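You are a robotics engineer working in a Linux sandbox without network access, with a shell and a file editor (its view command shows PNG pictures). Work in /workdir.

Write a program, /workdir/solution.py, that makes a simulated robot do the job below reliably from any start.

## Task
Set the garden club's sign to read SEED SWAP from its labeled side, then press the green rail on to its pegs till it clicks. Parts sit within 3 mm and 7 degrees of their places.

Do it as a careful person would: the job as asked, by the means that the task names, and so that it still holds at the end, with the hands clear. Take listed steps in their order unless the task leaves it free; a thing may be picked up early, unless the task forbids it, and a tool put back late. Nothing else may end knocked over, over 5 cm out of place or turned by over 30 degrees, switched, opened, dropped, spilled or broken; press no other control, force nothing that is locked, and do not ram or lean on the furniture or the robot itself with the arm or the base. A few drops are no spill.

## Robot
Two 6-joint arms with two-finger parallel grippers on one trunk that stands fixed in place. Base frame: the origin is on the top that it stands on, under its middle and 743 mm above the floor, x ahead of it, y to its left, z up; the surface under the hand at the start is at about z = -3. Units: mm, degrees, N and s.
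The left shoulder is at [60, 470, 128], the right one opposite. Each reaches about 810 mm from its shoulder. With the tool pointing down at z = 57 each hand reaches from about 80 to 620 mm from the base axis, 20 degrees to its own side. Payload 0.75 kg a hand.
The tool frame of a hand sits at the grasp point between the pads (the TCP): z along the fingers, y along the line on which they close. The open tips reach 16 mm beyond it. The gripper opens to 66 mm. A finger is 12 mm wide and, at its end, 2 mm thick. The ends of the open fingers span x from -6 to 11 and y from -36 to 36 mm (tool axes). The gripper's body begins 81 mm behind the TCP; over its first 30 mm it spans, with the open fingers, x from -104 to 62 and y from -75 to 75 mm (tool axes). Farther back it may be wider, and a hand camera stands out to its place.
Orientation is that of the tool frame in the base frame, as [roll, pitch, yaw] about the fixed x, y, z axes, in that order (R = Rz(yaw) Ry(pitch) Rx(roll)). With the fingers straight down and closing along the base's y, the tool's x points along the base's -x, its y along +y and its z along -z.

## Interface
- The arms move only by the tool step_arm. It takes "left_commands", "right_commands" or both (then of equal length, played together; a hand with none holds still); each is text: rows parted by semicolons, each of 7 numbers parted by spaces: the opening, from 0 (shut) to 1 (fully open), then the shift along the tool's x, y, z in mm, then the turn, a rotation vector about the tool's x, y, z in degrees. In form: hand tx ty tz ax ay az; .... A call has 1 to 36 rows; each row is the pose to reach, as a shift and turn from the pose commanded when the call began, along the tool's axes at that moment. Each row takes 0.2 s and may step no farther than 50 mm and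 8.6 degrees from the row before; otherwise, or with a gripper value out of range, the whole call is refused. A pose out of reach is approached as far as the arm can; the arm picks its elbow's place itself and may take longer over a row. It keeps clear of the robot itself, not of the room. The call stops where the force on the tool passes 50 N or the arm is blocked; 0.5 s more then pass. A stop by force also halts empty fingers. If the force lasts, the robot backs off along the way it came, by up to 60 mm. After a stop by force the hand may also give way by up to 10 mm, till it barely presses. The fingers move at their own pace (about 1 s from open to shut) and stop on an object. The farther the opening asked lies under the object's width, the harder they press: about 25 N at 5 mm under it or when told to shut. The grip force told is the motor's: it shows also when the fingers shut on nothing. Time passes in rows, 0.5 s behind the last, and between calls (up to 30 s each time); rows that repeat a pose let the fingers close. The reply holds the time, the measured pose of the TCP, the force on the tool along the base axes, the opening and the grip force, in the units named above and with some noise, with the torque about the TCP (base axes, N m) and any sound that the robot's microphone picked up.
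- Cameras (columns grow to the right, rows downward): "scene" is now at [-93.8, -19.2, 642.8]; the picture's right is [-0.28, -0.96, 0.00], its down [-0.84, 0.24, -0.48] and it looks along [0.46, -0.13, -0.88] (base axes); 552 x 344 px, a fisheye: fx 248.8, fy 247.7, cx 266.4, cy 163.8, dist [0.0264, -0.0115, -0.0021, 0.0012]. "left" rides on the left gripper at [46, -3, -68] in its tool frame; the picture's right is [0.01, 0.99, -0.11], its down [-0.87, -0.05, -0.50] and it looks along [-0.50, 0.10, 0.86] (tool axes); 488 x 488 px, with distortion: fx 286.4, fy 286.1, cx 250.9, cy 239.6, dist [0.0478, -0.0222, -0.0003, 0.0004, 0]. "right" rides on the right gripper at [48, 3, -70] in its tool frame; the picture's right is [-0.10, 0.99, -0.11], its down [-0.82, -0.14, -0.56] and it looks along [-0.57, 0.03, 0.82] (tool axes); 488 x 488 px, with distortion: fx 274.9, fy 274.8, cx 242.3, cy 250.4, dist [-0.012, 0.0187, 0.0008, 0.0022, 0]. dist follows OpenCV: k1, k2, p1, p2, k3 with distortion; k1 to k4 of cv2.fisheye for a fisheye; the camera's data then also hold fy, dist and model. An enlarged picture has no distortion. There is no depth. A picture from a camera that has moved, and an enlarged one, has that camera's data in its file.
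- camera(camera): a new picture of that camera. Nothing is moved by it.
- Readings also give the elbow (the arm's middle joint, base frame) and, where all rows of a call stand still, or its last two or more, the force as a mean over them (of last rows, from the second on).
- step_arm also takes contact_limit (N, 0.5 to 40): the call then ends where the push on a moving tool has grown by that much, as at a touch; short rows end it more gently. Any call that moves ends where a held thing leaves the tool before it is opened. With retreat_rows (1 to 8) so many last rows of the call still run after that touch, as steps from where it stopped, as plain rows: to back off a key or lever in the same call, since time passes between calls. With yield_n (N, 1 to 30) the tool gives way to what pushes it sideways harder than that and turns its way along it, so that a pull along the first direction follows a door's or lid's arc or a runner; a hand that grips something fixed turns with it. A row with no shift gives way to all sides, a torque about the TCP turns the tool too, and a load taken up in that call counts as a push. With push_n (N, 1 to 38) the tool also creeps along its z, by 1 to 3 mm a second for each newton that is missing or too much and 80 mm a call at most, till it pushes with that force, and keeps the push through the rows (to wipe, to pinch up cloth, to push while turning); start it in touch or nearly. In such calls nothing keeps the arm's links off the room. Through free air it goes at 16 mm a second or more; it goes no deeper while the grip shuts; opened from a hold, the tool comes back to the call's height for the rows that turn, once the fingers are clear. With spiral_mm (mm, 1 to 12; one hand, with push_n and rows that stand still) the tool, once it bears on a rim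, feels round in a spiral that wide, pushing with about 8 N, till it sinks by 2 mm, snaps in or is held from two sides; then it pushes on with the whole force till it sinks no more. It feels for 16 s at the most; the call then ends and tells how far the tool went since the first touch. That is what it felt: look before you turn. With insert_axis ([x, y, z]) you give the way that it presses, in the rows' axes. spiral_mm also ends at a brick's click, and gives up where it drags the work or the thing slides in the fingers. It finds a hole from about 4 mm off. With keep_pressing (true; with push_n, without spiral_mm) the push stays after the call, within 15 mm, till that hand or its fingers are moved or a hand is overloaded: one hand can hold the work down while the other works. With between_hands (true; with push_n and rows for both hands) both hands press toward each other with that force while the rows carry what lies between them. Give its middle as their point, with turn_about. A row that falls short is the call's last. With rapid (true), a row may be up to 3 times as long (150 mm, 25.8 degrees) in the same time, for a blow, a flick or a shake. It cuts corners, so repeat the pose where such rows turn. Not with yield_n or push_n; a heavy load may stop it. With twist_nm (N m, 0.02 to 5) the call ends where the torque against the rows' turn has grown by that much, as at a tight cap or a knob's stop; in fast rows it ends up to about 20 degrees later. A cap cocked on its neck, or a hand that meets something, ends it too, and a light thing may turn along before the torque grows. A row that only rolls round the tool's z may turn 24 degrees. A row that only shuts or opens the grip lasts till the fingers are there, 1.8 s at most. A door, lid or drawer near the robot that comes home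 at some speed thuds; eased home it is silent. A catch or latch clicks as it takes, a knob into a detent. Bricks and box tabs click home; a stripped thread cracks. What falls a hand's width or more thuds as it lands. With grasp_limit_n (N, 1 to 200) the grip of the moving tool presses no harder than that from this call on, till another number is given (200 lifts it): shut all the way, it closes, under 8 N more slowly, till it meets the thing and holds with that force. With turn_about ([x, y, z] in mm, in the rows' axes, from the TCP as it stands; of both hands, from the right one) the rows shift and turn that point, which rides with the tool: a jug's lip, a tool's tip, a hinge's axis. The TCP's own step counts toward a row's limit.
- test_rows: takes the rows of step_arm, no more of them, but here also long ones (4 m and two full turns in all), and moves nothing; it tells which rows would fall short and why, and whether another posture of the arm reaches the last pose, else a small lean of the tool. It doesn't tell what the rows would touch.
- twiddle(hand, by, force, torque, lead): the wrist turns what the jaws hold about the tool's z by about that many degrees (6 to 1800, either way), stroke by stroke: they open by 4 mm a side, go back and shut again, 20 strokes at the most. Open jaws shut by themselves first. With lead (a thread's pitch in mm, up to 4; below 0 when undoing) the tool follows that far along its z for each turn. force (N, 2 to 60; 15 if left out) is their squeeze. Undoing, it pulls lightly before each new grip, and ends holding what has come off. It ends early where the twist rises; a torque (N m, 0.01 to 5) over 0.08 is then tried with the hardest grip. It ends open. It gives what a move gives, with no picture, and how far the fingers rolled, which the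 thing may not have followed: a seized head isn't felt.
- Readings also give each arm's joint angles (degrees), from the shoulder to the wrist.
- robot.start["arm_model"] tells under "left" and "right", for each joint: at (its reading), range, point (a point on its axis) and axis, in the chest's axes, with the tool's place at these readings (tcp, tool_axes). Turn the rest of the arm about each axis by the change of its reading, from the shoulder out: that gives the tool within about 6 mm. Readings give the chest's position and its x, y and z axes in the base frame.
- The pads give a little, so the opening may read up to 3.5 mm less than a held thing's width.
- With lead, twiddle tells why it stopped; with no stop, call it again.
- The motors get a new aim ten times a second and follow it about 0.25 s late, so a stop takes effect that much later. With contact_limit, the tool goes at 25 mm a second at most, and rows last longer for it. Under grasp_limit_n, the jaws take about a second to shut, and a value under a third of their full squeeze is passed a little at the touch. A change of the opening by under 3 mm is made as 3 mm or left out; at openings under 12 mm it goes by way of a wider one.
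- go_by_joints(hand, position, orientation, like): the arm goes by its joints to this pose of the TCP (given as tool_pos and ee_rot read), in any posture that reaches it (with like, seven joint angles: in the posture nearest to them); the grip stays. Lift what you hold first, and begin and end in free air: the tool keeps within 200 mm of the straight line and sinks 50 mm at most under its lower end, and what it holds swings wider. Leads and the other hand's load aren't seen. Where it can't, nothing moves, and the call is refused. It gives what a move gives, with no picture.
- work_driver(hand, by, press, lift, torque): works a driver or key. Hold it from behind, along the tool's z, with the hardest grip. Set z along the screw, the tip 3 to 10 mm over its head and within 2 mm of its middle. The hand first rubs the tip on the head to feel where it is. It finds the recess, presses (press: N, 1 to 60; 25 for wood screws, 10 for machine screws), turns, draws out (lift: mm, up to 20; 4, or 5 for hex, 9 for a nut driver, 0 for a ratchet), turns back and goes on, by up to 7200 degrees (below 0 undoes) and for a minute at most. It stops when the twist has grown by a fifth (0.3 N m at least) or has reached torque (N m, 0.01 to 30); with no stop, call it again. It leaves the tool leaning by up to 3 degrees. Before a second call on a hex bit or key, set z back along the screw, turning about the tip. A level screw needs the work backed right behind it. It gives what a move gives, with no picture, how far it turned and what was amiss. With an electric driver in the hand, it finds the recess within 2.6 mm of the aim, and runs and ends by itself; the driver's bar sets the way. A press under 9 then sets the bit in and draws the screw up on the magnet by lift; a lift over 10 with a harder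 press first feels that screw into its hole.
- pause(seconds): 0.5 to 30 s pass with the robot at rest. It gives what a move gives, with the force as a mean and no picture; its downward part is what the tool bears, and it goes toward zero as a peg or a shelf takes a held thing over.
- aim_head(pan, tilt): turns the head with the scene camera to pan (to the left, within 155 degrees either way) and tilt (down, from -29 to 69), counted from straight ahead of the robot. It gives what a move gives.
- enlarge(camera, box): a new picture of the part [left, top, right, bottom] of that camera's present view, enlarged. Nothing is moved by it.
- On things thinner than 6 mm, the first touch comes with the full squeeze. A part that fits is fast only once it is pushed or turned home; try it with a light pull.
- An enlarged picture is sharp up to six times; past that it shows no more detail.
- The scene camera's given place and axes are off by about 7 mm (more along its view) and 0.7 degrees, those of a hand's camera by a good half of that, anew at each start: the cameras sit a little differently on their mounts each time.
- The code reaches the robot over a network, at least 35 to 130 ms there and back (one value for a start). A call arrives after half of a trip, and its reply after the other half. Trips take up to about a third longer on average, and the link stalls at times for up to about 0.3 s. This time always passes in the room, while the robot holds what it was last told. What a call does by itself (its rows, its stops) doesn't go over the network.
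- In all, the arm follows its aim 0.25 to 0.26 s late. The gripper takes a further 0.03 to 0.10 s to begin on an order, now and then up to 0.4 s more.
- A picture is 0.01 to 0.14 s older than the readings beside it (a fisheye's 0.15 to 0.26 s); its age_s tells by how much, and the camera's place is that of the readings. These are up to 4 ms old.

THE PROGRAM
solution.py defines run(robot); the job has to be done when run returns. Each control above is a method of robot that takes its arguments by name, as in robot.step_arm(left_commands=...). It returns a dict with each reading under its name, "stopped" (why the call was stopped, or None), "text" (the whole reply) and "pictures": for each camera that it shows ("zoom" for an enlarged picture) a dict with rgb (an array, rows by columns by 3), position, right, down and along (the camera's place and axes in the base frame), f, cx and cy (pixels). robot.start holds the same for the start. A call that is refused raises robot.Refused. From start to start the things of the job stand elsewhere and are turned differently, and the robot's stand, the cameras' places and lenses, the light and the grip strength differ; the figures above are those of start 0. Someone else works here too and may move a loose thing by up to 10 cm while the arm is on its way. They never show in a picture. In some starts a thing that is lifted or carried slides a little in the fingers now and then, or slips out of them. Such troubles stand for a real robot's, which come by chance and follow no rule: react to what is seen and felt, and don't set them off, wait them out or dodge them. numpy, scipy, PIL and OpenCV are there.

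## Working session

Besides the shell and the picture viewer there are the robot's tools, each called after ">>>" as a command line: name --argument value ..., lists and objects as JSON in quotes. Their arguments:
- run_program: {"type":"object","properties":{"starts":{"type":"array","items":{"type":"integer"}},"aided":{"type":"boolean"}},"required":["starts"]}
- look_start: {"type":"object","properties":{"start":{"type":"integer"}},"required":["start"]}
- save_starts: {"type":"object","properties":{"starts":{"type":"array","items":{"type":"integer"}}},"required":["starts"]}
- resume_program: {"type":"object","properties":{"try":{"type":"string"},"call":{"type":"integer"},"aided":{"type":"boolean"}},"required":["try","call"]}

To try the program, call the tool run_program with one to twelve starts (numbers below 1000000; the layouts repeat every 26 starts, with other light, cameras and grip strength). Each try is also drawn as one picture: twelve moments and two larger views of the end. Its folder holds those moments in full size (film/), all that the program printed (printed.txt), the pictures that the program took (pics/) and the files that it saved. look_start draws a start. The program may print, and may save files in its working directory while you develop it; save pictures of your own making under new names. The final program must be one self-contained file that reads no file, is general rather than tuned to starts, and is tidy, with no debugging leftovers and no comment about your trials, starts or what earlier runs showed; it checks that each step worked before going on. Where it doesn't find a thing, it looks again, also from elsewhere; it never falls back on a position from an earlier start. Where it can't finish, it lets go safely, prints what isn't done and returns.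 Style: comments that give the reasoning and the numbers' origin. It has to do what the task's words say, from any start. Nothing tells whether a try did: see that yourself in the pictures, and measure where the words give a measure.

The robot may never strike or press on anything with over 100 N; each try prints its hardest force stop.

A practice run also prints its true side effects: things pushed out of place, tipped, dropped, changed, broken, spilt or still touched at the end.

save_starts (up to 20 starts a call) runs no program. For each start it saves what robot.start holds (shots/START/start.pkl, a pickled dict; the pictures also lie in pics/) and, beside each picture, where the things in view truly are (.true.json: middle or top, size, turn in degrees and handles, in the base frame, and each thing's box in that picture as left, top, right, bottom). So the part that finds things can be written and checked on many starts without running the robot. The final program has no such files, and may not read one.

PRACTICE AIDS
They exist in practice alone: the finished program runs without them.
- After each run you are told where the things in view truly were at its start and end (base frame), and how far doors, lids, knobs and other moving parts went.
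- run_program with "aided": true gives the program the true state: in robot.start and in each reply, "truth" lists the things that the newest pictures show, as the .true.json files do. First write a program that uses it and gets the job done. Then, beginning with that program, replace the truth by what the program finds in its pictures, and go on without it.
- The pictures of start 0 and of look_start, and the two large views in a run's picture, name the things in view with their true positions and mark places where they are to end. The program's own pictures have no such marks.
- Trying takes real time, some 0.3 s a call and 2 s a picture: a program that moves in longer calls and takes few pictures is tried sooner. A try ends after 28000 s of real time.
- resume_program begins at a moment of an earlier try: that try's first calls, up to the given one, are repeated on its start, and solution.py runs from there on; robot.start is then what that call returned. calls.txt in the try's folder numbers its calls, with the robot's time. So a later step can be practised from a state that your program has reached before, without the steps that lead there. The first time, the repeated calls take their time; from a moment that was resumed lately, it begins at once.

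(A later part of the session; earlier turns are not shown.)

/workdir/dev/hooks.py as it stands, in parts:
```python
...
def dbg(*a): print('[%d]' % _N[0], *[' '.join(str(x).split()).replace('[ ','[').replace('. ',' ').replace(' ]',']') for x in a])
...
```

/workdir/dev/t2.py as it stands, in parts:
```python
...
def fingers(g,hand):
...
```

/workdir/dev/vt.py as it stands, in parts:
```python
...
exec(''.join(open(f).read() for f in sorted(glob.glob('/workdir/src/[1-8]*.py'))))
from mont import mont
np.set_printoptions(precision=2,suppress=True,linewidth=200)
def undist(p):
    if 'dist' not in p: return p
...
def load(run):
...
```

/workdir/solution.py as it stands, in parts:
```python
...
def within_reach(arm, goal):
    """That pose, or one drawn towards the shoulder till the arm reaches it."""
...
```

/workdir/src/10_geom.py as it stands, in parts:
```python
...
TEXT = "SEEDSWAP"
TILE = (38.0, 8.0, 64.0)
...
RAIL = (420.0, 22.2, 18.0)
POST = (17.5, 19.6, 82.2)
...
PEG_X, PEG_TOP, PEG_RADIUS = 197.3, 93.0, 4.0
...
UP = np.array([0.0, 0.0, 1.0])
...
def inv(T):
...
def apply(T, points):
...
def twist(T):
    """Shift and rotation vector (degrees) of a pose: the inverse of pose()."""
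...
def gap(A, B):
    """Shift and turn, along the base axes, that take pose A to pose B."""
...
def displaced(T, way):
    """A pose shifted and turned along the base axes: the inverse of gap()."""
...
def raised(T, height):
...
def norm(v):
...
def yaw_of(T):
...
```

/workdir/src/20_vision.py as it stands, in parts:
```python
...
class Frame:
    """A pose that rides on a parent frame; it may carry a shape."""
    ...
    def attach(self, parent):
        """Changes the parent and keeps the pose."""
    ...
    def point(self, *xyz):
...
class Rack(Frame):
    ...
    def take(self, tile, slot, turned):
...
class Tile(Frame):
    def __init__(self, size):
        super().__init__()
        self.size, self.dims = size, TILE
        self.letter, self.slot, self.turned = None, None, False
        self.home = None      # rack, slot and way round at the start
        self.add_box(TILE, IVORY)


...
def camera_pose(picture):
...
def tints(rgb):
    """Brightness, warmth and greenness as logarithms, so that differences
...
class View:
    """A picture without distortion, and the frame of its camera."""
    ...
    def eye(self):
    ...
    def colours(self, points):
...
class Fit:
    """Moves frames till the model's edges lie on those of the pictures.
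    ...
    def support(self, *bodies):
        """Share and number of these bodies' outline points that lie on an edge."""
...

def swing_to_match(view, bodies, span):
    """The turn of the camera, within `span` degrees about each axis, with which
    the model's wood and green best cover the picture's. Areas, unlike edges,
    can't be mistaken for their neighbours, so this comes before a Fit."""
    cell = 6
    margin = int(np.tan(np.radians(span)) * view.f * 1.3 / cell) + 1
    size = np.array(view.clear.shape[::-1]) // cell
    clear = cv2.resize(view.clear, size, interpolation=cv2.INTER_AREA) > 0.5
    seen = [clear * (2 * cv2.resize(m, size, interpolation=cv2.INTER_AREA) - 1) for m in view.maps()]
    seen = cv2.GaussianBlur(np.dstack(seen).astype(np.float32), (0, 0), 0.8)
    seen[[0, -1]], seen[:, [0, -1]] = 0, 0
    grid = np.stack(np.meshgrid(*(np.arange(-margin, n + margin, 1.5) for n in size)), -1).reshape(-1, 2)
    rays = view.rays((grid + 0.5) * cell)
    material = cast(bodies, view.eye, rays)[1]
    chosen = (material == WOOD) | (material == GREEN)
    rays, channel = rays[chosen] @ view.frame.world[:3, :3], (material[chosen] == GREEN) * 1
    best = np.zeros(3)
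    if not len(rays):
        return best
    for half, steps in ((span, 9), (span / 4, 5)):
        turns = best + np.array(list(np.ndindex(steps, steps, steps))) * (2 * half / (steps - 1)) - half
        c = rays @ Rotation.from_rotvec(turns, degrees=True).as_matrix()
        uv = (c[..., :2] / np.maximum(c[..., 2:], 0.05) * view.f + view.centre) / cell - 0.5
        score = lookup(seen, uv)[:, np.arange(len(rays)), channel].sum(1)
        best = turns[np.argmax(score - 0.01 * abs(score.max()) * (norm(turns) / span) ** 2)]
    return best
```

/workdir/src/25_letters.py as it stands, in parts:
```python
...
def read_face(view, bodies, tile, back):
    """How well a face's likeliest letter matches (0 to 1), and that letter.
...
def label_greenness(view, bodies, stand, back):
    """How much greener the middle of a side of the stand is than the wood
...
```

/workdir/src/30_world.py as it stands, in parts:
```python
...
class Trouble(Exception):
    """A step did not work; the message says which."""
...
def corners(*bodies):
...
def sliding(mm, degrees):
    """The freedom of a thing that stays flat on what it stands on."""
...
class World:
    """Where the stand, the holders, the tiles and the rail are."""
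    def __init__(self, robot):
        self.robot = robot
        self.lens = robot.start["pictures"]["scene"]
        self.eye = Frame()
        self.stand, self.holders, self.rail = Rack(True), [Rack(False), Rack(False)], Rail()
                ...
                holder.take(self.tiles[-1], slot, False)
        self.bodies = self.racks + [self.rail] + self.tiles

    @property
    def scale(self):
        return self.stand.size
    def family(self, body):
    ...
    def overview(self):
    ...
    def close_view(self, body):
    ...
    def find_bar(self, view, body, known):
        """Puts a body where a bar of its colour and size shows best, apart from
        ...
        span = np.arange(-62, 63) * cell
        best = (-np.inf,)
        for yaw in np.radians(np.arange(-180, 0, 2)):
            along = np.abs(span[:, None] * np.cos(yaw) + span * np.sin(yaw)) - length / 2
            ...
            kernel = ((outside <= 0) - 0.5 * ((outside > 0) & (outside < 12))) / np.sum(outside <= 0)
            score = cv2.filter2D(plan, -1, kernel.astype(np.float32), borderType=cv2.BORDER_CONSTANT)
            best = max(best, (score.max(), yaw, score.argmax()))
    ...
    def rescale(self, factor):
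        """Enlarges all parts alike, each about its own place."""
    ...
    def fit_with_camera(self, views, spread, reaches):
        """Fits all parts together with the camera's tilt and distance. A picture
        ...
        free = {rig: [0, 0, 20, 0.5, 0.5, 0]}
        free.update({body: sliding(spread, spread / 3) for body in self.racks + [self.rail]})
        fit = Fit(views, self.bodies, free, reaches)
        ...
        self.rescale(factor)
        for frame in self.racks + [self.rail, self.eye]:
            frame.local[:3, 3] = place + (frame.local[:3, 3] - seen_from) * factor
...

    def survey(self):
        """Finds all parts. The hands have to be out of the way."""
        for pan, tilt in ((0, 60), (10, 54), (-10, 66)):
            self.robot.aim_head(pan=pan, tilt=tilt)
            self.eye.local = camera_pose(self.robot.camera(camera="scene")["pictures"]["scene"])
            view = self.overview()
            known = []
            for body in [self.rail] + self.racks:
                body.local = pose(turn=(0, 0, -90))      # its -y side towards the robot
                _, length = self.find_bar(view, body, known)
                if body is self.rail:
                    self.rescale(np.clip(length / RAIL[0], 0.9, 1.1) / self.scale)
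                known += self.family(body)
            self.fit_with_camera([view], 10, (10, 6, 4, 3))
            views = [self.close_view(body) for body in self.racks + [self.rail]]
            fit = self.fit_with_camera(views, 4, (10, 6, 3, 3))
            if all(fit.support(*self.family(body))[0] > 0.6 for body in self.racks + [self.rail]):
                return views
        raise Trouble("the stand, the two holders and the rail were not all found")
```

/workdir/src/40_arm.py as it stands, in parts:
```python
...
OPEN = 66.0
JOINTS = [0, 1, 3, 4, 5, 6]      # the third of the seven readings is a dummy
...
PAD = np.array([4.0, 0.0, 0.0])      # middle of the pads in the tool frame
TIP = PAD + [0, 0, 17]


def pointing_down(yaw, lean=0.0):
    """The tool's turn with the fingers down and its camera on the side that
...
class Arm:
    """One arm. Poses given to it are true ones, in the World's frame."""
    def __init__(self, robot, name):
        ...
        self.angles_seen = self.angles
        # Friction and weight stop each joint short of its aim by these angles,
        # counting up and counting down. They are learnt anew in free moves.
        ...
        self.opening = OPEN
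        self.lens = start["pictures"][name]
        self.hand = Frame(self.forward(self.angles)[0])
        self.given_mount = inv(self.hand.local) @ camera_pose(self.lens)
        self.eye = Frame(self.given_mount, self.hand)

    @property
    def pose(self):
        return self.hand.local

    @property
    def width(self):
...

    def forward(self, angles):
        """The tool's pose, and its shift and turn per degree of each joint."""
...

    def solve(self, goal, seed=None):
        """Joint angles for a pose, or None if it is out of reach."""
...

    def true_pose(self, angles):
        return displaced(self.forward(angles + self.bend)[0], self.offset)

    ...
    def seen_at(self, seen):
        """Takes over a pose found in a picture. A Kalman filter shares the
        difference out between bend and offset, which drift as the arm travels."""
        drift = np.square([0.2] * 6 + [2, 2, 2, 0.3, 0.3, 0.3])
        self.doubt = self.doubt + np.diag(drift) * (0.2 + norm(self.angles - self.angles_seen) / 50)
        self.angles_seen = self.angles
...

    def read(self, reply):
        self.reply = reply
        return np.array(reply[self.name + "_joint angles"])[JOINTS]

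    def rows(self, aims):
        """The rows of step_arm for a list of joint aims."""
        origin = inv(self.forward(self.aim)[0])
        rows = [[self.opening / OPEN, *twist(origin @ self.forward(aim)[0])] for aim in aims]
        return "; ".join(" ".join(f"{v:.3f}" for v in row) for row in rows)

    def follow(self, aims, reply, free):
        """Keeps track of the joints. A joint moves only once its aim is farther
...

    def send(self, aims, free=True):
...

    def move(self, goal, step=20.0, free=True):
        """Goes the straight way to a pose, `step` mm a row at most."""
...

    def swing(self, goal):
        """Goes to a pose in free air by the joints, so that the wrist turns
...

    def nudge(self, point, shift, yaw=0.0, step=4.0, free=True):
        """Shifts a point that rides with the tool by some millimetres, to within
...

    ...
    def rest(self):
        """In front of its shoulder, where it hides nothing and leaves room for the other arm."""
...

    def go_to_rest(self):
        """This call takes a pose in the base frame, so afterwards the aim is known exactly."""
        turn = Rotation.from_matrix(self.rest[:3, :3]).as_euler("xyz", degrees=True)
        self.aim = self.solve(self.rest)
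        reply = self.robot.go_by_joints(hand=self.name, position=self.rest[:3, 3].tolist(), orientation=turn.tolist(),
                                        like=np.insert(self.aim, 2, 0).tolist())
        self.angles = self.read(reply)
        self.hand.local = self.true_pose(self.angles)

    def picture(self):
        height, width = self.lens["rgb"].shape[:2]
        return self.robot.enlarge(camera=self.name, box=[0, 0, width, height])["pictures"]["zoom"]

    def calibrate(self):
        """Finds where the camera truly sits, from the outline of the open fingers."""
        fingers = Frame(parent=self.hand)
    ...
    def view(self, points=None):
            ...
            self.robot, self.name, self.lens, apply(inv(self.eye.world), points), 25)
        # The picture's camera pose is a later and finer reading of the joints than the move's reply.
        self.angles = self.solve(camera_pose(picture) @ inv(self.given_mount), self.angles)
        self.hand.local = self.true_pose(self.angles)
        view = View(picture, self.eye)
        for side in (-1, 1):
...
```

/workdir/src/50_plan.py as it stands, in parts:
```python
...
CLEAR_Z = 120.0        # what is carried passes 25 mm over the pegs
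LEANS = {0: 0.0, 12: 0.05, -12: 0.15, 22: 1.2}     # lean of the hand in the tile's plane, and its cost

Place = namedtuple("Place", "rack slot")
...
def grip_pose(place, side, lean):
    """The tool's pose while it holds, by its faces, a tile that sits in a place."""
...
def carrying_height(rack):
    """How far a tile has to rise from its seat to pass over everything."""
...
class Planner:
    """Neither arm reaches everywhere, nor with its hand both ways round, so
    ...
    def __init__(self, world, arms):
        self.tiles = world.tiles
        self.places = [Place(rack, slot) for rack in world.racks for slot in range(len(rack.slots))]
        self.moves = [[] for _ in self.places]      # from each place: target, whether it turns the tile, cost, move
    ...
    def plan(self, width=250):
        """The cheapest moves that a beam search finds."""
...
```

View /workdir/tmp/a.png

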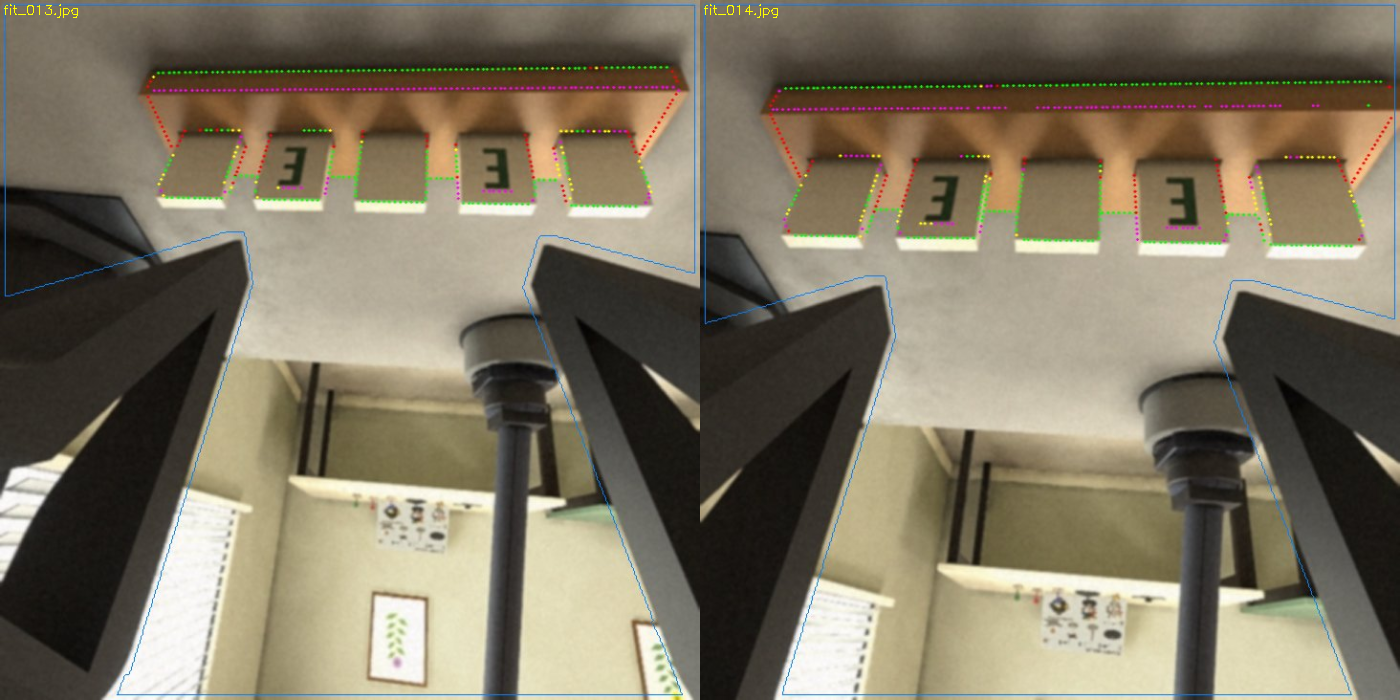

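```bash
cd /workdir && mkdir -p old && cp -r src old/src_a && python3 - <<'E'
import re
p='src/40_arm.py'; s=open(p).read()
def sub(a,b,new):
    global s
    i=s.index(a); j=s.index(b,i); s=s[:i]+new+s[j:]
s=s.replace('''TIP = PAD + [0, 0, 17]
''','''TIP = PAD + [0, 0, 17]
STICTION = np.array([0.2, 0.7, 0.45, 0.42, 0.45, 0.3])     # a joint breaks loose once its aim is this far off
TRAVEL_Z = 175.0      # with the tool this high, a tile in it passes 25 mm over the pegs
''')
sub("        # Friction and weight stop each joint","        self.lens = start",'''        self.drift = np.zeros(6)      # each call shifts the aims by a little more or less than it was told
        self.opening = OPEN
        self.held, self.taken_from = None, None
        self.heard_click = False
''')
s=s.replace('''        drift = np.square([0.2] * 6 + [2, 2, 2, 0.3, 0.3, 0.3])
        self.doubt = self.doubt + np.diag(drift) *''','''        change = np.square([0.2] * 6 + [2, 2, 2, 0.3, 0.3, 0.3])
        self.doubt = self.doubt + np.diag(change) *''').replace("which drift as the arm travels","which change as the arm travels")
s=s.replace('''    def forward(self, angles):''','''    @property
    def force(self):
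        return np.array(self.reply[self.name + "_wrist_force"])

    def forward(self, angles):''')
s=s.replace('''    def true_pose(self, angles):''','''    def within_reach(self, goal):
        """That pose, or one drawn towards the shoulder or pushed from it till the arm reaches it."""
        inwards = (self.pivots[0] - goal[:3, 3]) * [1, 1, 0]
        for distance in sorted(range(-60, 150, 10), key=abs):
            drawn = pose(inwards / norm(inwards) * distance) @ goal
            if self.reaches(drawn):
                return drawn
        return goal

    def true_pose(self, angles):''')
sub("    def read(self, reply):","    def rows(self",'''    def read(self, reply):
        self.reply = reply
        self.angles = np.array(reply[self.name + "_joint angles"])[JOINTS]
        self.hand.local = self.true_pose(self.angles)
        sounds = " ".join(line for line in reply["text"].splitlines() if line.startswith("heard"))
        self.heard_click |= "snap" in sounds or "click" in sounds

''')
sub("    def follow(self","    def move(self",'''    def send(self, aims):
        for first in range(0, len(aims), 36):
            part = aims[first:first + 36]
            self.read(self.robot.step_arm(**{self.name + "_commands": self.rows(part)}))
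            self.aim = part[-1]
            if self.reply["stopped"]:
                self.aim = self.angles
                raise Trouble(f"the {self.name} arm was stopped: {self.reply['stopped']}")

    def aim_for(self, angles, way=0):
        """The aims that bring the joints to these angles counting up (way 1) or
        down (-1), or that hold them there without strain (0). The degrees are
        from free moves; the shoulder's grow with the hand's distance from it."""
        out = norm((self.forward(angles)[0][:3, 3] - self.pivots[0])[:2])
        sag = np.array([0, out / 410 - 0.1, 0.5, 0, 0, 0])
        friction = np.array([0.12, out / 750 + 0.1, 0.45, 0.12, 0.15, 0.12])
        return angles + self.drift - sag + way * friction

    def learn_drift(self, goal):
        """Under half of a miss is put down to drift: the rest is chance."""
        self.drift = np.clip(self.drift + 0.4 * np.clip(goal - self.angles, -0.6, 0.6), -1.5, 1.5)

    def run(self, path, free=True):
        """Follows a path of joint angles; `free` tells that it ends without touching anything."""
        ways = np.clip(np.diff([self.angles, *path], axis=0) / 0.03, -1, 1)
        aims = [self.aim_for(angles, way) for angles, way in zip(path, ways)]
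        self.send(aims + [aims[-1], self.aim_for(path[-1])])
        if free:
            self.learn_drift(path[-1])

''')
sub("    def nudge(self","    @property\n    def rest",'''    def small_step(self, point, way, joints, kept):
        """The angles at which a point that rides with the tool has gone the
        `kept` parts of a way (a shift and a turn), by these joints alone."""
        J = self.forward(self.angles + self.bend)[1]
        J[:3] += np.radians(np.cross(J[3:].T, point - self.pose[:3, 3])).T
        goal = self.angles.copy()
        goal[joints] += np.linalg.solve(J[np.ix_(kept, joints)], way[kept])
        return goal

    def nudge(self, point, way):
        """Shifts a point sideways by a few millimetres, and turns it about the
        vertical. Shoulder and elbow have the most friction and stay still; the
        tool tilts by 0.3 degrees a millimetre instead. A dying wiggle breaks
        the other joints loose and lands them within about 0.1 degree."""
        goal = self.small_step(point, way, [0, 4, 5], [0, 1, 5])
        wiggle = STICTION * np.clip((goal - self.angles) / 0.08, -1, 1)
        self.send([self.aim_for(goal) + share * wiggle for share in (1.6, -1, 0.5, 0)])
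        self.learn_drift(goal)

    def lift(self, point, height):
        """Moves a point slowly up or down by up to 20 mm; the elbow stays still."""
        goal = self.small_step(point, np.r_[height * UP, 0, 0, 0], [0, 1, 4, 5], [0, 1, 2, 5])
        self.run(np.linspace(self.angles, goal, int(abs(height) / 3) + 2)[1:], free=False)

    def grip(self, opening):
        rows = 2 + int(abs(opening - self.width) / 15)     # the fingers take 1 s for their whole way
        self.opening = opening
        self.send([self.aim] * rows)

    def feels(self, thing):
        """Whether the opening suits a thing; the pads give by up to 3.5 mm."""
        return -4 < self.width - thing.dims[1] * thing.size < 3

    def grasp(self, thing):
        self.grip(0.0)
        if not self.feels(thing):
            width = self.width
            self.grip(min(width + 25, OPEN))
            raise Trouble(f"the fingers shut to {width} mm and not on the {thing.name}")
        self.held, self.taken_from = thing, thing.world
        thing.attach(self.hand)

    def release(self):
        """Takes the strain off first, so that the hand doesn't spring."""
        self.send([self.aim_for(self.angles)])
        self.held.attach(None)
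        self.held = None
        self.grip(min(self.width + 23, OPEN))

    def rise(self):
        """Goes up to where it can travel; the first 45 mm clear what is between the fingers."""
        height = TRAVEL_Z - self.pose[2, 3]
        if height > 45 and not self.reaches(raised(self.pose, height)):
            self.move(raised(self.pose, 45), 12)
        if height > 10:
            self.move(self.within_reach(raised(self.pose, TRAVEL_Z - self.pose[2, 3])), 15)

''')
sub("    def go_to_rest(self):","    def picture(self)",'''    def go_to_rest(self):
        """This call takes a pose in the base frame, so afterwards the aims are known exactly."""
        turn = Rotation.from_matrix(self.rest[:3, :3]).as_euler("xyz", degrees=True)
        aim = self.solve(self.rest)
        self.read(self.robot.go_by_joints(hand=self.name, position=self.rest[:3, 3].tolist(),
                                          orientation=turn.tolist(), like=np.insert(aim, 2, 0).tolist()))
        self.aim, self.drift = aim, np.zeros(6)

    def park(self):
        if norm(gap(self.pose, self.rest)) > 40:
            self.rise()
            self.swing(self.rest)
            self.go_to_rest()

''')
sub("        # The picture's camera pose is a later","        view = View(picture, self.eye)","")
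s=s.replace('''        self.given_mount = inv(self.hand.local) @ camera_pose(self.lens)
        self.eye = Frame(self.given_mount, self.hand)''','''        self.eye = Frame(inv(self.hand.local) @ camera_pose(self.lens), self.hand)''')
open(p,'w').write(s)

p='src/20_vision.py'; s=open(p).read()
s=s.replace('''    def __init__(self, size):
        super().__init__()
        self.size, self.dims = size, TILE
''','''    def __init__(self, size):
        super().__init__()
        self.name, self.size, self.dims = "tile", size, TILE
''')
s=s.replace('''def swing_to_match(view''','''def best_fit(views, bodies, free, reaches, frame, guesses, judged):
    """Fits from one guess of a frame's pose after another, till the judged bodies
    match well. Moves nothing: returns how well they matched at best (0 to 1),
    that Fit, and the poses that it found."""
    known = {f: f.local for f in free}
    best = (-1,)
    for guess in guesses:
        frame.local = guess
        fit = Fit(views, bodies, free, reaches)
        share, count = fit.support(*judged)
        best = max(best, (share * min(1, count / 5), fit, {f: f.local for f in free}), key=lambda result: result[0])
        for f in free:
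            f.local = known[f]
        if best[0] > 0.85:
            break
    return best


def swing_to_match(view''')
open(p,'w').write(s)

p='src/30_world.py'; s=open(p).read()
s=s.replace('''        self.bodies = self.racks + [self.rail] + self.tiles

    @property
    def scale''','''        self.head, self.surveyed = None, False

    @property
    def bodies(self):
        """All parts but the tiles that are neither in a slot nor in a hand."""
        return self.racks + [self.rail] + [tile for tile in self.tiles if tile.parent is not None]

    @property
    def bars(self):
        """The long parts that lie on the top."""
        return [body for body in [self.rail] + self.racks if body.parent is None]

    @property
    def scale''')
s=s.replace('''        best = (-np.inf,)
        for yaw in np.radians''','''        # Things get moved by 100 mm at most, so the two holders can't be mixed up.
        near = norm(grid - body.world[:3, 3]) < (140 if self.surveyed and body in self.holders else np.inf)
        best = (-np.inf,)
        for yaw in np.radians''')
s=s.replace("score = cv2.filter2D(plan,","score = near * cv2.filter2D(plan,")
s=s.replace("for body in self.racks + [self.rail]})","for body in self.bars})").replace("for frame in self.racks + [self.rail, self.eye]:","for frame in self.bars + [self.eye]:")
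s=s[:s.index("    def survey(self):")]+'''    def survey(self):
        """Finds the parts that lie on the top, if need be with the head turned
        otherwise, and returns a close view of each. The hands have to be away."""
        for head in ((0, 60), (10, 54), (-10, 66)):
            if head != self.head:
                self.robot.aim_head(pan=head[0], tilt=head[1])
                self.head, self.eye.local = head, camera_pose(self.robot.camera(camera="scene")["pictures"]["scene"])
            view = self.overview()
            known = []
            for body in self.bars:
                if not self.surveyed:
                    body.local = pose(turn=(0, 0, -90))      # its -y side towards the robot
                _, length = self.find_bar(view, body, known)
                if body is self.rail and not self.surveyed:
                    self.rescale(np.clip(length / RAIL[0], 0.9, 1.1) / self.scale)
                known += self.family(body)
            self.fit_with_camera([view], 10, (10, 6, 4, 3))
            views = {body: self.close_view(body) for body in self.bars}
            fit = self.fit_with_camera(list(views.values()), 4, (10, 6, 3, 3))
            missing = [body.name for body in self.bars if fit.support(body)[0] < 0.6]
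            if not missing:
                self.surveyed = True
                return views
        raise Trouble("the scene camera doesn't find the " + " and the ".join(missing))


'''
open(p,'w').write(s)
E
cat > src/45_look.py <<'E'
# -------------------------------------------------- looking with a hand camera
# How far a held thing may shift from one picture to the next, and how far when
# it has slid. The pads leave it free only in the plane between them.
IN_HAND = [1.0, 0.3, 1.0, 0.5, 2.0, 0.5]
SLID = [5.0, 0.3, 5.0, 0.5, 6.0, 0.5]


def slid_poses(thing):
    """Guesses for a held thing: shifted between the pads, and turned about them."""
    slides = sorted(product((0, -5, 5), (0, 5, -5, 10), (0, -6, 6, -14, 14)), key=norm)
    return [pose(PAD + [x, 0, z], (0, turn, 0)) @ pose(-PAD) @ thing.local for x, z, turn in slides]


def look(world, arm, anchor, zoom=None, after_travel=False, loose=None):
    """Finds the hand's true pose against one thing, the anchor, and that of a
    tile in the hand; returns the Fit. `zoom` gives points to enlarge in a
    second picture, `loose` more things whose poses are to be found."""
    loose = {**({arm.held: IN_HAND} if arm.held in world.tiles else {}), **(loose or {})}
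    views = [arm.view()] + ([] if zoom is None else [arm.view(np.array(zoom))])
    # The other things help, but are known only to the scene camera's 2 mm; tiles have play in their slots.
    free = {body: sliding(2, 0.5) for body in world.bars if body is not anchor}
    free.update({tile: [0.3, 0.3, 0, 0.5, 0, 1] for tile in world.tiles if tile.parent in world.racks})
    free.update({**loose, arm.hand: [8, 8, 8, 3, 3, 3] if after_travel else [3, 3, 3, 0.7, 0.7, 0.7]})
    turns, shifts, reaches = [arm.pose], [(0, 0), (-4, 0), (4, 0)], (12, 6, 3, 3)
    if after_travel:
        turns.append(arm.eye.world @ pose(turn=swing_to_match(views[0], world.bodies, 8)) @ inv(arm.eye.local))
        # One edge is easily taken for the next, so there are more guesses along the row and in height.
        shifts = [(0, 0), (-7, 0), (7, 0), (0, -10), (0, 10), (-14, 0), (14, 0), (0, -20), (0, 20), (-21, 0), (21, 0)]
        reaches = (20, 10, 5, 3, 3)
    guesses = [pose(anchor.world[:3, 0] * along + UP * up) @ T for (along, up), T in product(shifts, turns)]
    share, fit, found = best_fit(views, world.bodies, free, reaches, arm.hand, guesses, world.family(anchor))
    if share < 0.55:
        raise Trouble(f"the {arm.name} hand's camera doesn't find the {anchor.name} where it was")
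    arm.seen_at(found[arm.hand])
    if arm.held in loose and fit.support(arm.held)[0] < 0.7:
        held = arm.held
        share, _, slid = best_fit(views, world.bodies, {held: SLID}, reaches, held, slid_poses(held), [held])
        found[held] = slid[held] if share > 0.7 else held.local
    for body in loose:
        body.local = found[body]
    return fit


E
cat > src/55_stock.py <<'E'
# ------------------------------------------------------- which tile is where
def make_room(arms, arm=None):
    """Parks all arms but this one."""
    for other in arms:
        if other is not arm:
            other.park()


def slot_is_filled(view, rack, slot):
    """A tile hides the wood behind its slot; wood is warmer than ivory by about 0.3."""
    def warmth(y, z):
        points = [rack.point(rack.slots[slot] + x, y, rack.dims[2] + z) for x in range(-12, 13, 2)]
        return np.median(tints(view.colours(np.array(points)))[1])

    front = np.sign(apply(inv(rack.world), view.eye)[1])
    dbg('warmth', rack.name, slot, round(float(warmth(16 * front, 0) - warmth(0, 20)), 2), rack.tiles[slot] is not None)
    return warmth(16 * front, 0) - warmth(0, 20) > 0.15


def note_letters(world, views):
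    """Names the tiles whose letters show, and turns their frames to match."""
    for tile in world.tiles:
        if tile.parent in world.racks:
            match, letter, back = max(((*read_face(view, world.bodies, tile, back), back)
                                       for view in views for back in (False, True)), key=lambda reading: reading[0])
            if match > 0.7:      # letters match by over 0.9, blank faces by under 0.2
                tile.letter = letter
                tile.parent.take(tile, tile.slot, tile.turned != back)


def take_stock(world, arms):
    """Checks the model against the scene camera's pictures, and returns these."""
    make_room(arms)
    views = world.survey()
    filled = {(rack, slot): slot_is_filled(views[rack], rack, slot)
              for rack in world.racks for slot in range(len(rack.slots))}
    for rack, slot in filled:
        tile = rack.tiles[slot]
        if tile and not filled[rack, slot]:
            rack.tiles[slot], tile.parent = None, None
    strays = [tile for tile in world.tiles if tile.parent is None]
    for rack, slot in filled:
        if filled[rack, slot] and not rack.tiles[slot] and strays:
            rack.take(strays.pop(), slot, False)
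            rack.tiles[slot].letter = None
    note_letters(world, views.values())
    return views


def look_from_behind(world, arms, rack, x):
    """Pictures of the side of a rack that is turned away from the scene camera."""
    away = np.sign(rack.world[0, 1])
    nearest = sorted(arms, key=lambda arm: -arm.side * rack.point(x, 0, 0)[1])
    for (distance, lean), arm in product(((86, 25), (60, 20), (30, 15), (0, 10)), nearest):
        goal = pose(rack.point(x, away * distance, 195)) @ pointing_down(yaw_of(rack.world) + 90 * away, lean)
        if arm.reaches(goal):
            make_room(arms, arm)
            arm.opening = OPEN
            arm.swing(goal)
            row = [rack.point(x + dx, 0, z) for dx in (-135, 135) for z in (20, 80)]
            return look(world, arm, rack, row, after_travel=True).views
    return []


def read_letters(world, arms):
    """Reads the tiles that face away, if need be from more than one place."""
    for shift, rack in product((0, -60, 60), world.racks):
        unread = [rack.slots[tile.slot] for tile in rack.tiles if tile and tile.letter is None]
        views = unread and look_from_behind(world, arms, rack, (min(unread) + max(unread)) / 4 + shift)
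        if views:
            note_letters(world, views)
    letters = [tile.letter for tile in world.tiles if tile.parent is not None]
    missing = sorted({letter for letter in TEXT if letters.count(letter) < TEXT.count(letter)})
    if missing:
        raise Trouble("no tile was found for " + ", ".join(missing))


def find_label(world, arms, view):
    """Turns the stand's frame so that its -y side is the labeled one."""
    stand = world.stand
    for x in (None, -50, 50):
        views = [view] if x is None else look_from_behind(world, arms, stand, x)
        for seen, back in product(views, (False, True)):
            if (label_greenness(seen, world.bodies, stand, back) or 0) > 0.12:     # half of a label's
                stand.local = stand.local @ pose(turn=(0, 0, 180 * back))
                return
    raise Trouble("the stand's label wasn't found")


E
cat > src/60_tiles.py <<'E'
# ------------------------------------------------------------- moving a tile
def pick(world, arm, source, side, lean):
    """Takes a tile by its faces and draws it out of its slot."""
    rack, slot = source
    tile = rack.tiles[slot]
    goal = grip_pose(source, side, lean)
    arm.opening = OPEN
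    arm.swing(raised(goal, carrying_height(rack)))
    look(world, arm, rack, after_travel=True)
    arm.opening = 30.0
    arm.move(raised(goal, 42))      # the fingertips are now 15 mm over the tile
    if look(world, arm, rack).support(tile)[0] < 0.4:
        raise Trouble("a tile isn't in its slot")
    arm.move(goal, 10)
    for _ in range(4):
        look(world, arm, rack)
        off = gap(arm.pose, goal)
        dbg('pick off', rack.world[:3, :3].T @ off[:3], rack.world[:3, :3].T @ off[3:])
        # Off its middle the fingers would push the light holder aside.
        if abs(off[:3] @ rack.world[:3, 1]) < 1 and norm(off[:2]) < 3 and abs(off[5]) < 1:
            break
        arm.nudge(arm.pose[:3, 3], off)
    arm.grasp(tile)
    rack.tiles[slot] = None
    look(world, arm, rack, corners(tile), loose={tile: [0.7, 0.7, 0.3, 0.5, 0.5, 1]})
    arm.lift(tile.point(0, 0, 0), 20)
    arm.move(raised(goal, carrying_height(rack)), 15)
    if not arm.feels(tile):
        raise Trouble("a tile slipped out of the fingers")


def hover(world, arm, rack, mouth, zoom):
    """Brings the held tile's foot to some 5 mm over a slot's mouth. The mouth's
    bevel catches a foot up to 1.3 mm off, and going down adds some 0.6 mm."""
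    tile = arm.held
    for tolerance in np.linspace(0.6, 1.3, 8):
        look(world, arm, rack, zoom)
        x, y, z, roll, pitch, yaw = twist(inv(mouth) @ tile.world)
        dbg('low', twist(inv(mouth) @ tile.world))
        if z > 12 or np.hypot(roll, pitch) > 2.5:
            arm.move(raised(mouth, 6) @ inv(tile.local), 6)
        elif z < 2:
            arm.lift(tile.point(0, 0, 0), 5 - z)
        elif max(abs(x), abs(y) + abs(np.radians(yaw)) * TILE[0] / 2) > tolerance:
            arm.nudge(tile.point(0, 0, 0), gap(tile.world, mouth))
        else:
            return True
    return False


def insert(world, arm, rack, mouth):
    """Lowers the held tile into a slot. It goes in two stages, so that a tile that
    stands on the rim is pressed only lightly; it is then lifted and aimed anew."""
    tile = arm.held
    zoom = [apply(mouth, [x, y, 0]) for x in (-30, 30) for y in (-15, 15)]

    def depth():
        return mouth[2, 3] - tile.world[2, 3]

    def sinks_to(goal):
        arm.lift(tile.point(0, 0, 0), depth() - goal)
        look(world, arm, rack, zoom)
        dbg('sunk', goal, twist(inv(mouth) @ tile.world), arm.force)
        return depth() > goal - 3.5

    for _ in range(8):
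        if hover(world, arm, rack, mouth, zoom):
            if sinks_to(6) and sinks_to(11):
                return
            dbg('MISSED')
            arm.lift(tile.point(0, 0, 0), max(depth(), 0) + 6)
    raise Trouble("a tile doesn't go into its slot")


def place(world, arm, target, turned):
    """Carries the held tile to a slot and lets it go once it is inside."""
    rack, slot = target
    tile = arm.held
    seat = rack.world @ rack.seat(slot, turned)
    mouth = raised(seat, (rack.dims[2] - rack.floor) * rack.size)
    arm.swing(raised(seat, carrying_height(rack)) @ inv(tile.local))
    look(world, arm, rack, after_travel=True)
    for _ in range(3):      # over the neighbours, which leave 4 mm on either side
        arm.move(raised(seat, TILE[2] * rack.size + 12) @ inv(tile.local))
        look(world, arm, rack)
        dbg('mid', twist(inv(seat) @ tile.world))
        if norm(gap(tile.world, seat)[:2]) < 3:
            break
    arm.move(raised(mouth, 7) @ inv(tile.local), 12)
    insert(world, arm, rack, mouth)
    arm.release()
    rack.take(tile, slot, turned)
    fit = look(world, arm, rack, corners(tile), loose={tile: [0.5, 0.5, 5, 1, 1, 1]})
    dbg('seated', twist(inv(seat) @ tile.world), '%.2f' % fit.support(tile)[0])
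    if fit.support(tile)[0] < 0.5 or tile.world[2, 3] - seat[2, 3] > 2.5:
        arm.grasp(tile)
        rack.tiles[slot] = None
        raise Trouble("a tile didn't settle in its slot")
    rack.take(tile, slot, turned)
    arm.rise()


def put_away(world, arm):
    """Puts the held tile into the nearest free slot, a holder's if there is one."""
    tile = arm.held
    options = []
    for rack in world.racks:
        for slot, turned in product(range(len(rack.slots)), (False, True)):
            goal = rack.world @ rack.seat(slot, turned) @ inv(tile.local)
            if not rack.tiles[slot] and arm.reaches(goal) and arm.reaches(raised(goal, carrying_height(rack))):
                options.append((rack.is_stand, norm(gap(arm.pose, goal)), Place(rack, slot), turned))
    if not options:
        raise Trouble("no free slot is within reach")
    place(world, arm, *min(options, key=lambda option: option[:2])[2:])


E
cat > src/70_rail.py <<'E'
# ------------------------------------------------------------------- the rail
RAIL_IN_HAND = [6.0, 0.3, 1.5, 1.0, 2.0, 0.4]     # a plain bar doesn't show where along it the hand is
TIP_CLEARANCE = 3.5      # fingertips over the rail's underside while they hold it
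HARDEST_PRESS = 45.0     # a push fit takes up to 32 N, and the robot stops at 50 N


def rail_seat(world):
    """The rail's pose on the posts; either end may go on either peg."""
    stand = world.stand
    turned = stand.world[:3, 0] @ world.rail.world[:3, 0] < 0
    return stand.world @ pose([0, 0, POST[2] * stand.size], (0, 0, 180 * turned))


def choose_hand(world, arms, x, z, rail_poses):
    """An arm, and its tool's pose in the rail's frame, with the fingertips
    near (x, 0, z) and as upright as it can for all these poses of the rail."""
    options = sorted(product((0, -20, 20, -40, 40), (1, -1), (0, 12, -12, 24, -24)),
                     key=lambda option: abs(option[0]) + abs(option[2]))
    nearest = sorted(arms, key=lambda arm: -arm.side * world.stand.world[1, 3])
    for (shift, side, lean), arm in product(options, nearest):
        tool = pose([x + shift, 0, z]) @ pointing_down(90 - 90 * side, lean) @ pose(-TIP)
        if all(arm.reaches(T @ tool) for T in rail_poses):
            dbg('rail grip', arm.name, shift, side, lean)
            make_room(arms, arm)
            return arm, tool
    raise Trouble("the rail is out of the arms' reach")


def pick_rail(world, arms):
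    """Takes the rail by its long sides, lifts it, and returns the arm."""
    rail = world.rail
    arm, tool = choose_hand(world, arms, 0, TIP_CLEARANCE, (rail.world, raised(rail.world, 50), raised(rail_seat(world), 45)))
    goal = rail.world @ tool
    arm.opening = OPEN
    arm.swing(arm.within_reach(raised(goal, 150)))
    look(world, arm, rail, after_travel=True)
    arm.opening = 48.0
    arm.move(raised(goal, 35))
    look(world, arm, rail)
    for _ in range(4):
        off = gap(arm.pose, goal)
        off[:3] -= rail.world[:3, 0] * np.clip(off[:3] @ rail.world[:3, 0], -8, 8)     # along the rail it matters little
        dbg('pick off', rail.world[:3, :3].T @ off[:3], rail.world[:3, :3].T @ off[3:])
        if norm(off[:2]) < 2 and abs(off[2]) < 2 and abs(off[5]) < 1.5:
            break
        arm.move(displaced(arm.pose, off), 8)
        look(world, arm, rail)
    arm.grasp(rail)
    rail.local[1, 3] = 0      # the fingers have drawn it to their middle
    arm.move(raised(arm.pose, 45), 8)
    arm.move(arm.within_reach(raised(goal, CLEAR_Z + 10)), 12)
    if not arm.feels(rail):
        raise Trouble("the rail slipped out of the fingers")
    return arm


def end_views(world):
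    """Close pictures of both posts by the scene camera, and their freedom.
    Enlargements agree with each other only to about 0.05 degrees, so each
    gets a frame of its own."""
    around = [[world.stand.point(end * x, y, z) for x in (150, 215) for y in (-30, 30) for z in (30, 125)] for end in (-1, 1)]
    views = [View(world.picture(points, 3), Frame(parent=world.eye)) for points in around]
    return views, {view.frame: [0, 0, 0, 0.08, 0.08, 0.05] for view in views}


def hole_offsets(world):
    """Where the lower ends of the two holes are, counted from the feet of their pegs."""
    holes = np.array([[-PEG_X, 0, 0], [PEG_X, 0, 0]]) * world.scale
    return apply(inv(rail_seat(world)) @ world.rail.world, holes) - holes


def look_at_rail(world, arm):
    """The hand's camera tells the held rail's height and slope, the scene camera where its ends are."""
    rail = world.rail
    views, free = end_views(world)
    free.update({arm.hand: [3, 3, 3, 0.7, 0.7, 0.7], rail: RAIL_IN_HAND})
    guesses = [rail.local @ pose([x, 0, 0], (0, slope, 0)) for slope in (0, -4, 4) for x in (0, -8, 8, -16, 16)]
    share, fit, found = best_fit([arm.view()] + views, world.family(world.stand) + [rail], free,
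                                 (24, 12, 6, 3), rail, guesses, [rail])
    if share < 0.5 or fit.support(world.stand)[0] < 0.5:
        dbg('rail not seen', share, fit.support(world.stand))
        raise Trouble("the rail isn't seen over the stand")
    arm.seen_at(found[arm.hand])
    rail.local = found[rail]
    dbg('rail', twist(inv(rail_seat(world)) @ world.rail.world), hole_offsets(world).round(1).tolist(), 'inhand', twist(world.rail.local)[:3], '%.2f %d' % fit.support(world.rail), '%.2f %d' % fit.support(world.stand), arm.force)


def lower_rail(world, arm):
    """Threads the held rail on to both pegs, whose tapered tops catch a hole up to 1.5 mm off."""
    rail = world.rail
    peg = (PEG_TOP - POST[2]) * world.scale

    def above(height):
        return raised(rail_seat(world), height) @ inv(rail.local)

    arm.swing(above(45))
    look(world, arm, world.stand, after_travel=True, loose={rail: RAIL_IN_HAND})
    look_at_rail(world, arm)
    arm.move(above(peg + 12), 8)
    for _ in range(40):
        look_at_rail(world, arm)
        holes, middle = hole_offsets(world), rail.point(0, 0, 0)
        over = holes[:, 2] - peg
        caught = over < -4
        if caught.all():
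            arm.lift(middle, -holes[:, 2].mean() - 1)
            return
        if np.ptp(over) > (10 if caught.any() else 5):      # it slopes too much, or one end stands on its peg
            arm.move(above(peg + 9), 6)
        elif norm(holes[~caught, :2]).max() < 1.3:
            arm.lift(middle, -max(3.0, over.min() + 4))
        elif over.min() < 1.5 and not caught.any():
            arm.lift(middle, 5 - over.min())
        else:
            arm.nudge(middle, gap(rail.world, rail_seat(world)))
    raise Trouble("the rail doesn't go on to both pegs")


def press_at(world, arms, x):
    """Presses on the rail's top with the shut fingers, which in a grip would slide
    down its sides. The soft arm adds some 5 N for each 3 mm that its aim sinks."""
    rail = world.rail
    arm, tool = choose_hand(world, arms, x, RAIL[2] * rail.size, (rail.world, raised(rail.world, 35)))
    arm.opening = 0.0
    arm.swing(raised(rail.world @ tool, 35))
    arm.grip(0.0)
    look(world, arm, world.stand, after_travel=True)
    for _ in range(3):
        arm.move(raised(rail.world @ tool, 7), 8)
        look(world, arm, world.stand)
        dbg('tip', apply(inv(rail.world) @ arm.pose, TIP))
        if abs(apply(inv(rail.world) @ arm.pose, TIP)[1]) < 3:
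            break
    clear, height = arm.aim, arm.pose[2, 3]
    for depth in range(6, 90, 3):
        if arm.heard_click or norm(arm.force) > HARDEST_PRESS or height - arm.pose[2, 3] > 30:
            break
        aim = arm.solve(raised(arm.forward(clear)[0], -depth), arm.aim)
        arm.send([(arm.aim + aim) / 2, aim, aim])
        dbg('press', depth, arm.force, gap(rail.world @ tool, arm.pose))
    arm.send(np.linspace(arm.aim, clear, 8))
    arm.move(raised(arm.pose, 30), 12)


E
cat > src/90_run.py <<'E'
# -------------------------------------------------------------------- the job
TRIES = 6      # for each step


def find_parts(world, arms):
    for arm in arms:
        arm.go_to_rest()
        arm.calibrated = arm.calibrated or arm.calibrate()
    views = take_stock(world, arms)
    find_label(world, arms, views[world.stand])
    read_letters(world, arms)
    for tile in world.tiles:
        tile.home = (tile.parent, tile.slot, tile.turned)
    dbg('scale', world.scale, [(t.letter, t.turned) for t in world.tiles])


def set_tiles(world, arms):
    """Moves tiles till fresh pictures leave nothing more to do."""
    for arm in arms:
        if arm.held:
            put_away(world, arm)
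    for _ in range(3):
        read_letters(world, arms)
        moves = Planner(world, arms).plan()
        if not moves:
            return
        for move in moves:
            dbg('MOVE', move.arm.name, move.lean, world.racks.index(move.source.rack), move.source.slot, '>', world.racks.index(move.target.rack), move.target.slot)
            make_room(arms, move.arm)
            pick(world, move.arm, move.source, move.source_side, move.lean)
            place(world, move.arm, move.target, move.arm.held.turned != (move.source_side != move.target_side))
        take_stock(world, arms)
    raise Trouble("the sign doesn't read right")


def put_rail_on(world, arms):
    if world.rail.parent is world.stand:
        return
    arm = next((arm for arm in arms if arm.held), None) or pick_rail(world, arms)
    for hand in arms:
        hand.heard_click = False
    lower_rail(world, arm)
    seat = rail_seat(world)
    arm.release()
    world.rail.local = seat
    world.rail.attach(world.stand)
    arm.move(raised(arm.pose, 45), 10)


def press_rail(world, arms):
    """Presses in the middle, and near the ends only if that brings no click."""
    for x in (0, -140, 140, 0):
        if not any(arm.heard_click for arm in arms):
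            press_at(world, arms, x)
    make_room(arms)
    if not any(arm.heard_click for arm in arms):
        raise Trouble("no click was heard")
    views, free = end_views(world)
    fit = Fit(views, world.family(world.stand), {**free, world.stand: sliding(4, 1), world.rail: [1, 1, 4, 1, 1, 0.3]})
    dbg('final rail', hole_offsets(world), fit.support(world.rail))
    if fit.support(world.rail)[0] < 0.6 or norm(hole_offsets(world)).max() > 3:
        for arm in arms:
            arm.heard_click = False
        raise Trouble("the rail doesn't lie on both posts")


def recover(world, arms):
    """After a step went wrong: hands up, and a fresh look at everything."""
    for arm in arms:
        if arm.held and not arm.feels(arm.held):
            arm.release()
        arm.rise()
    if any(arm.held is world.rail for arm in arms):
        world.survey()      # a parked hand would swing the rail against its own arm
    else:
        take_stock(world, arms)


def let_go(arm):
    """Lowers what the hand holds to where it was taken from, and leaves."""
    if arm.held:
        arm.rise()
        goal = arm.taken_from @ inv(arm.held.local)
        arm.swing(arm.within_reach(raised(goal, TRAVEL_Z - goal[2, 3])))
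        arm.move(raised(goal, 25), 10)
        borne = arm.force[2]
        for _ in range(8):
            if arm.force[2] < borne + 8:      # more than the joints' friction explains
                arm.lift(arm.pose[:3, 3], -3.5)
        arm.release()
    arm.park()


STEPS = (("find the parts", find_parts), ("set the tiles", set_tiles),
         ("put the rail on", put_rail_on), ("press the rail home", press_rail))


def run(robot):
    world = World(robot)
    arms = [Arm(robot, "left"), Arm(robot, "right")]
    for number, (task, step) in enumerate(STEPS):
        for attempt in range(TRIES):
            try:
                if attempt:
                    recover(world, arms)
                step(world, arms)
                break
            except (Trouble, robot.Refused) as trouble:
                print(f"Trying to {task}: {trouble}")
        else:
            for arm in arms:
                try:
                    let_go(arm)
                except (Trouble, robot.Refused) as trouble:
                    print(f"Trying to let go: {trouble}")
            print("Not done:", ", ".join(task for task, _ in STEPS[number:]))
            return
    print("The sign reads SEED SWAP and the rail has clicked home.")
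E
python3 - <<'E'
p='/workdir/src/40_arm.py'; s=open(p).read()
s=s.replace('''camera_pose(self.lens), self.hand)
''','''camera_pose(self.lens), self.hand)
        self.calibrated = self.calibrate()
''',1)
open(p,'w').write(s)
p='/workdir/src/50_plan.py'; s=open(p).read()
s=s.replace("22: 1.2}","22: 2.2}").replace("self.tiles = world.tiles\n","self.tiles = [tile for tile in world.tiles if tile.parent in world.racks]\n")
open(p,'w').write(s)
p='/workdir/dev/vt.py'; s=open(p).read()
s=s.replace("from mont import mont","from mont import mont\nArm.calibrate=lambda self: True\ndef dbg(*a): pass")
open(p,'w').write(s)
E
cd dev; python3 t7.py; python3 - <<'E'
import json
for s in range(16):
    th=json.load(open(f'../shots/{s}/pics/000_scene.true.json'))['things']; print(s,[(t['centre'][:2],t['yaw']) for t in th if t['name'] in('sign stand','top rail')])
E
```

```text
0 [34, 34] 1.1 2.5 10 r:17->4+ l:4+>3+ r:15->6+ l:9+>2- r:16->4+ l:11+>1- l:6->0- r:13+>5+ l:12+>6+ l-12:8->7+
1 [22, 34] 1.5 2.5 11 r12:12+>3+ l:8+>12+ r12:12+>5+ l:9+>12+ r12:12+>2- r:16->6+ r:15->7+ l:11+>12+ r12:12+>1- r:13+>0- r:17+>4-
2 [34, 34] 1.1 2.7 10 r12:13->1+ l:9->3- r:3+>6+ l:11->3- l12:8+>5- r:17+>4- r:3+>7+ r:15+>2+ r:16+>3+ l:12->0-
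3 [34, 34] 1.2 1.9 8 l:11+>7+ r:16+>2- r:15->1- r:13+>6- l:8+>5- l:12->4- r:17+>0- l22:9->3+
4 [22, 34] 1.3 3.4 11 r:16+>5- l:8->3- l:12+>4- l:5->2- r:17->5+ l:5->1- r:13+>6+ r:4+>7+ l:9->0- l:11->5- r-12:15+>4-
5 [34, 34] 1.1 2.0 8 l:11+>5+ r:13+>4- l:9+>6+ l12:8->2+ r:16->1- l:12+>7+ r:17->0- r:15->3+
6 [34, 22] 1.2 1.7 8 l:9+>2- r:13+>7+ l:8+>1- r12:16->3+ l:12->0- l22:11+>6- r:15->5- r:17->4-
7 [32, 34] 1.1 2.5 10 l:8+>4+ l:9->5+ r:5->3- r:4->2- r:13->1- r:17->0- l:11->6+ l:12->4+ r12:15->7- r:16->5-
8 [8, 18] 1.0 2.1 9 r:15+>3+ l:9->4+ r:4->2- r:17+>1- r:16->0- l:12->6+ l:8->7+ l:11->4+ r:13+>5-
9 [30, 34] 1.2 2.8 11 l12:12+>5- l:9->2- r:2+>6+ l:8->2- l:13+>1- l:11+>13+ r:15+>3+ r:13+>7+ r:16->4- l:4->0- r:17->4-
10 [30, 34] 1.2 2.6 9 l:11+>3- r:16+>4+ l12:13->2- l:12+>1- l:8->5+ r:17->6+ l:6->0- l:9->6+ r:15->7+
11 [34, 22] 1.1 2.0 8 r:13+>0+ r:15->1+ r:17+>4+ l12:11+>2+ l:9+>5+ l:12->3+ r-12:16->6+ l:8->7+
12 [34, 20] 1.0 1.7 9 r:15->0- l:9->4+ l:12+>3+ l:8->5+ l:0+>6+ l:11+>7+ r:17+>2- r:13+>1- r:16->0-
13 [28, 34] 1.1 2.2 10 r:17+>7- l:8->5- r:5->6- l:12->3- r:16+>4+ l:4->2- r:15+>5- l:11->1- l:9->0- r-12:13->4-
14 [34, 24] 1.0 1.9 9 l:11+>3- l:12->2- l:9+>1- r:17+>4+ r:15+>5+ r:16->6+ l:8+>0- r12:2+>7+ r12:13+>2+
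15 [28, 24] 1.1 2.0 8 r:15+>6- r:17+>2+ r:13+>5- l12:11+>4- r:16->3+ l:8->1- l:9->0- r22:12+>7+
[[ 0.    0.    1.  ]
 [-0.8   0.6   0.  ]
 [-0.8   0.6   0.  ]
 [ 0.59  0.78  0.2 ]
 [-0.8   0.6   0.  ]
 [-0.01 -0.01 -1.  ]]
0 [([150.0, 81.0], -96.0), ([397.0, -52.0], -90.0)]
1 [([239.0, -270.0], -86.0), ([478.0, -162.0], 101.0)]
2 [([147.0, -14.0], -87.0), ([402.0, -80.0], 99.0)]
3 [([171.0, -80.0], 78.0), ([398.0, -56.0], 85.0)]
4 [([160.0, 29.0], -89.0), ([481.0, 225.0], 79.0)]
5 [([157.0, -11.0], 91.0), ([409.0, 7.0], 93.0)]
6 [([174.0, 27.0], -84.0), ([495.0, 0.0], -125.0)]
7 [([142.0, -88.0], 91.0), ([389.0, -146.0], -97.0)]
8 [([148.0, -49.0], 91.0), ([394.0, -55.0], 89.0)]
9 [([120.0, -22.0], -82.0), ([323.0, 182.0], -89.0)]
10 [([146.0, 65.0], -98.0), ([423.0, 142.0], -107.0)]
11 [([162.0, -11.0], 101.0), ([458.0, -94.0], 86.0)]
12 [([126.0, 105.0], 91.0), ([406.0, 0.0], -86.0)]
13 [([119.0, 33.0], -84.0), ([446.0, -9.0], -72.0)]
14 [([117.0, 37.0], -90.0), ([381.0, -8.0], 108.0)]
15 [([190.0, -36.0], -93.0), ([446.0, 26.0], -75.0)]
```

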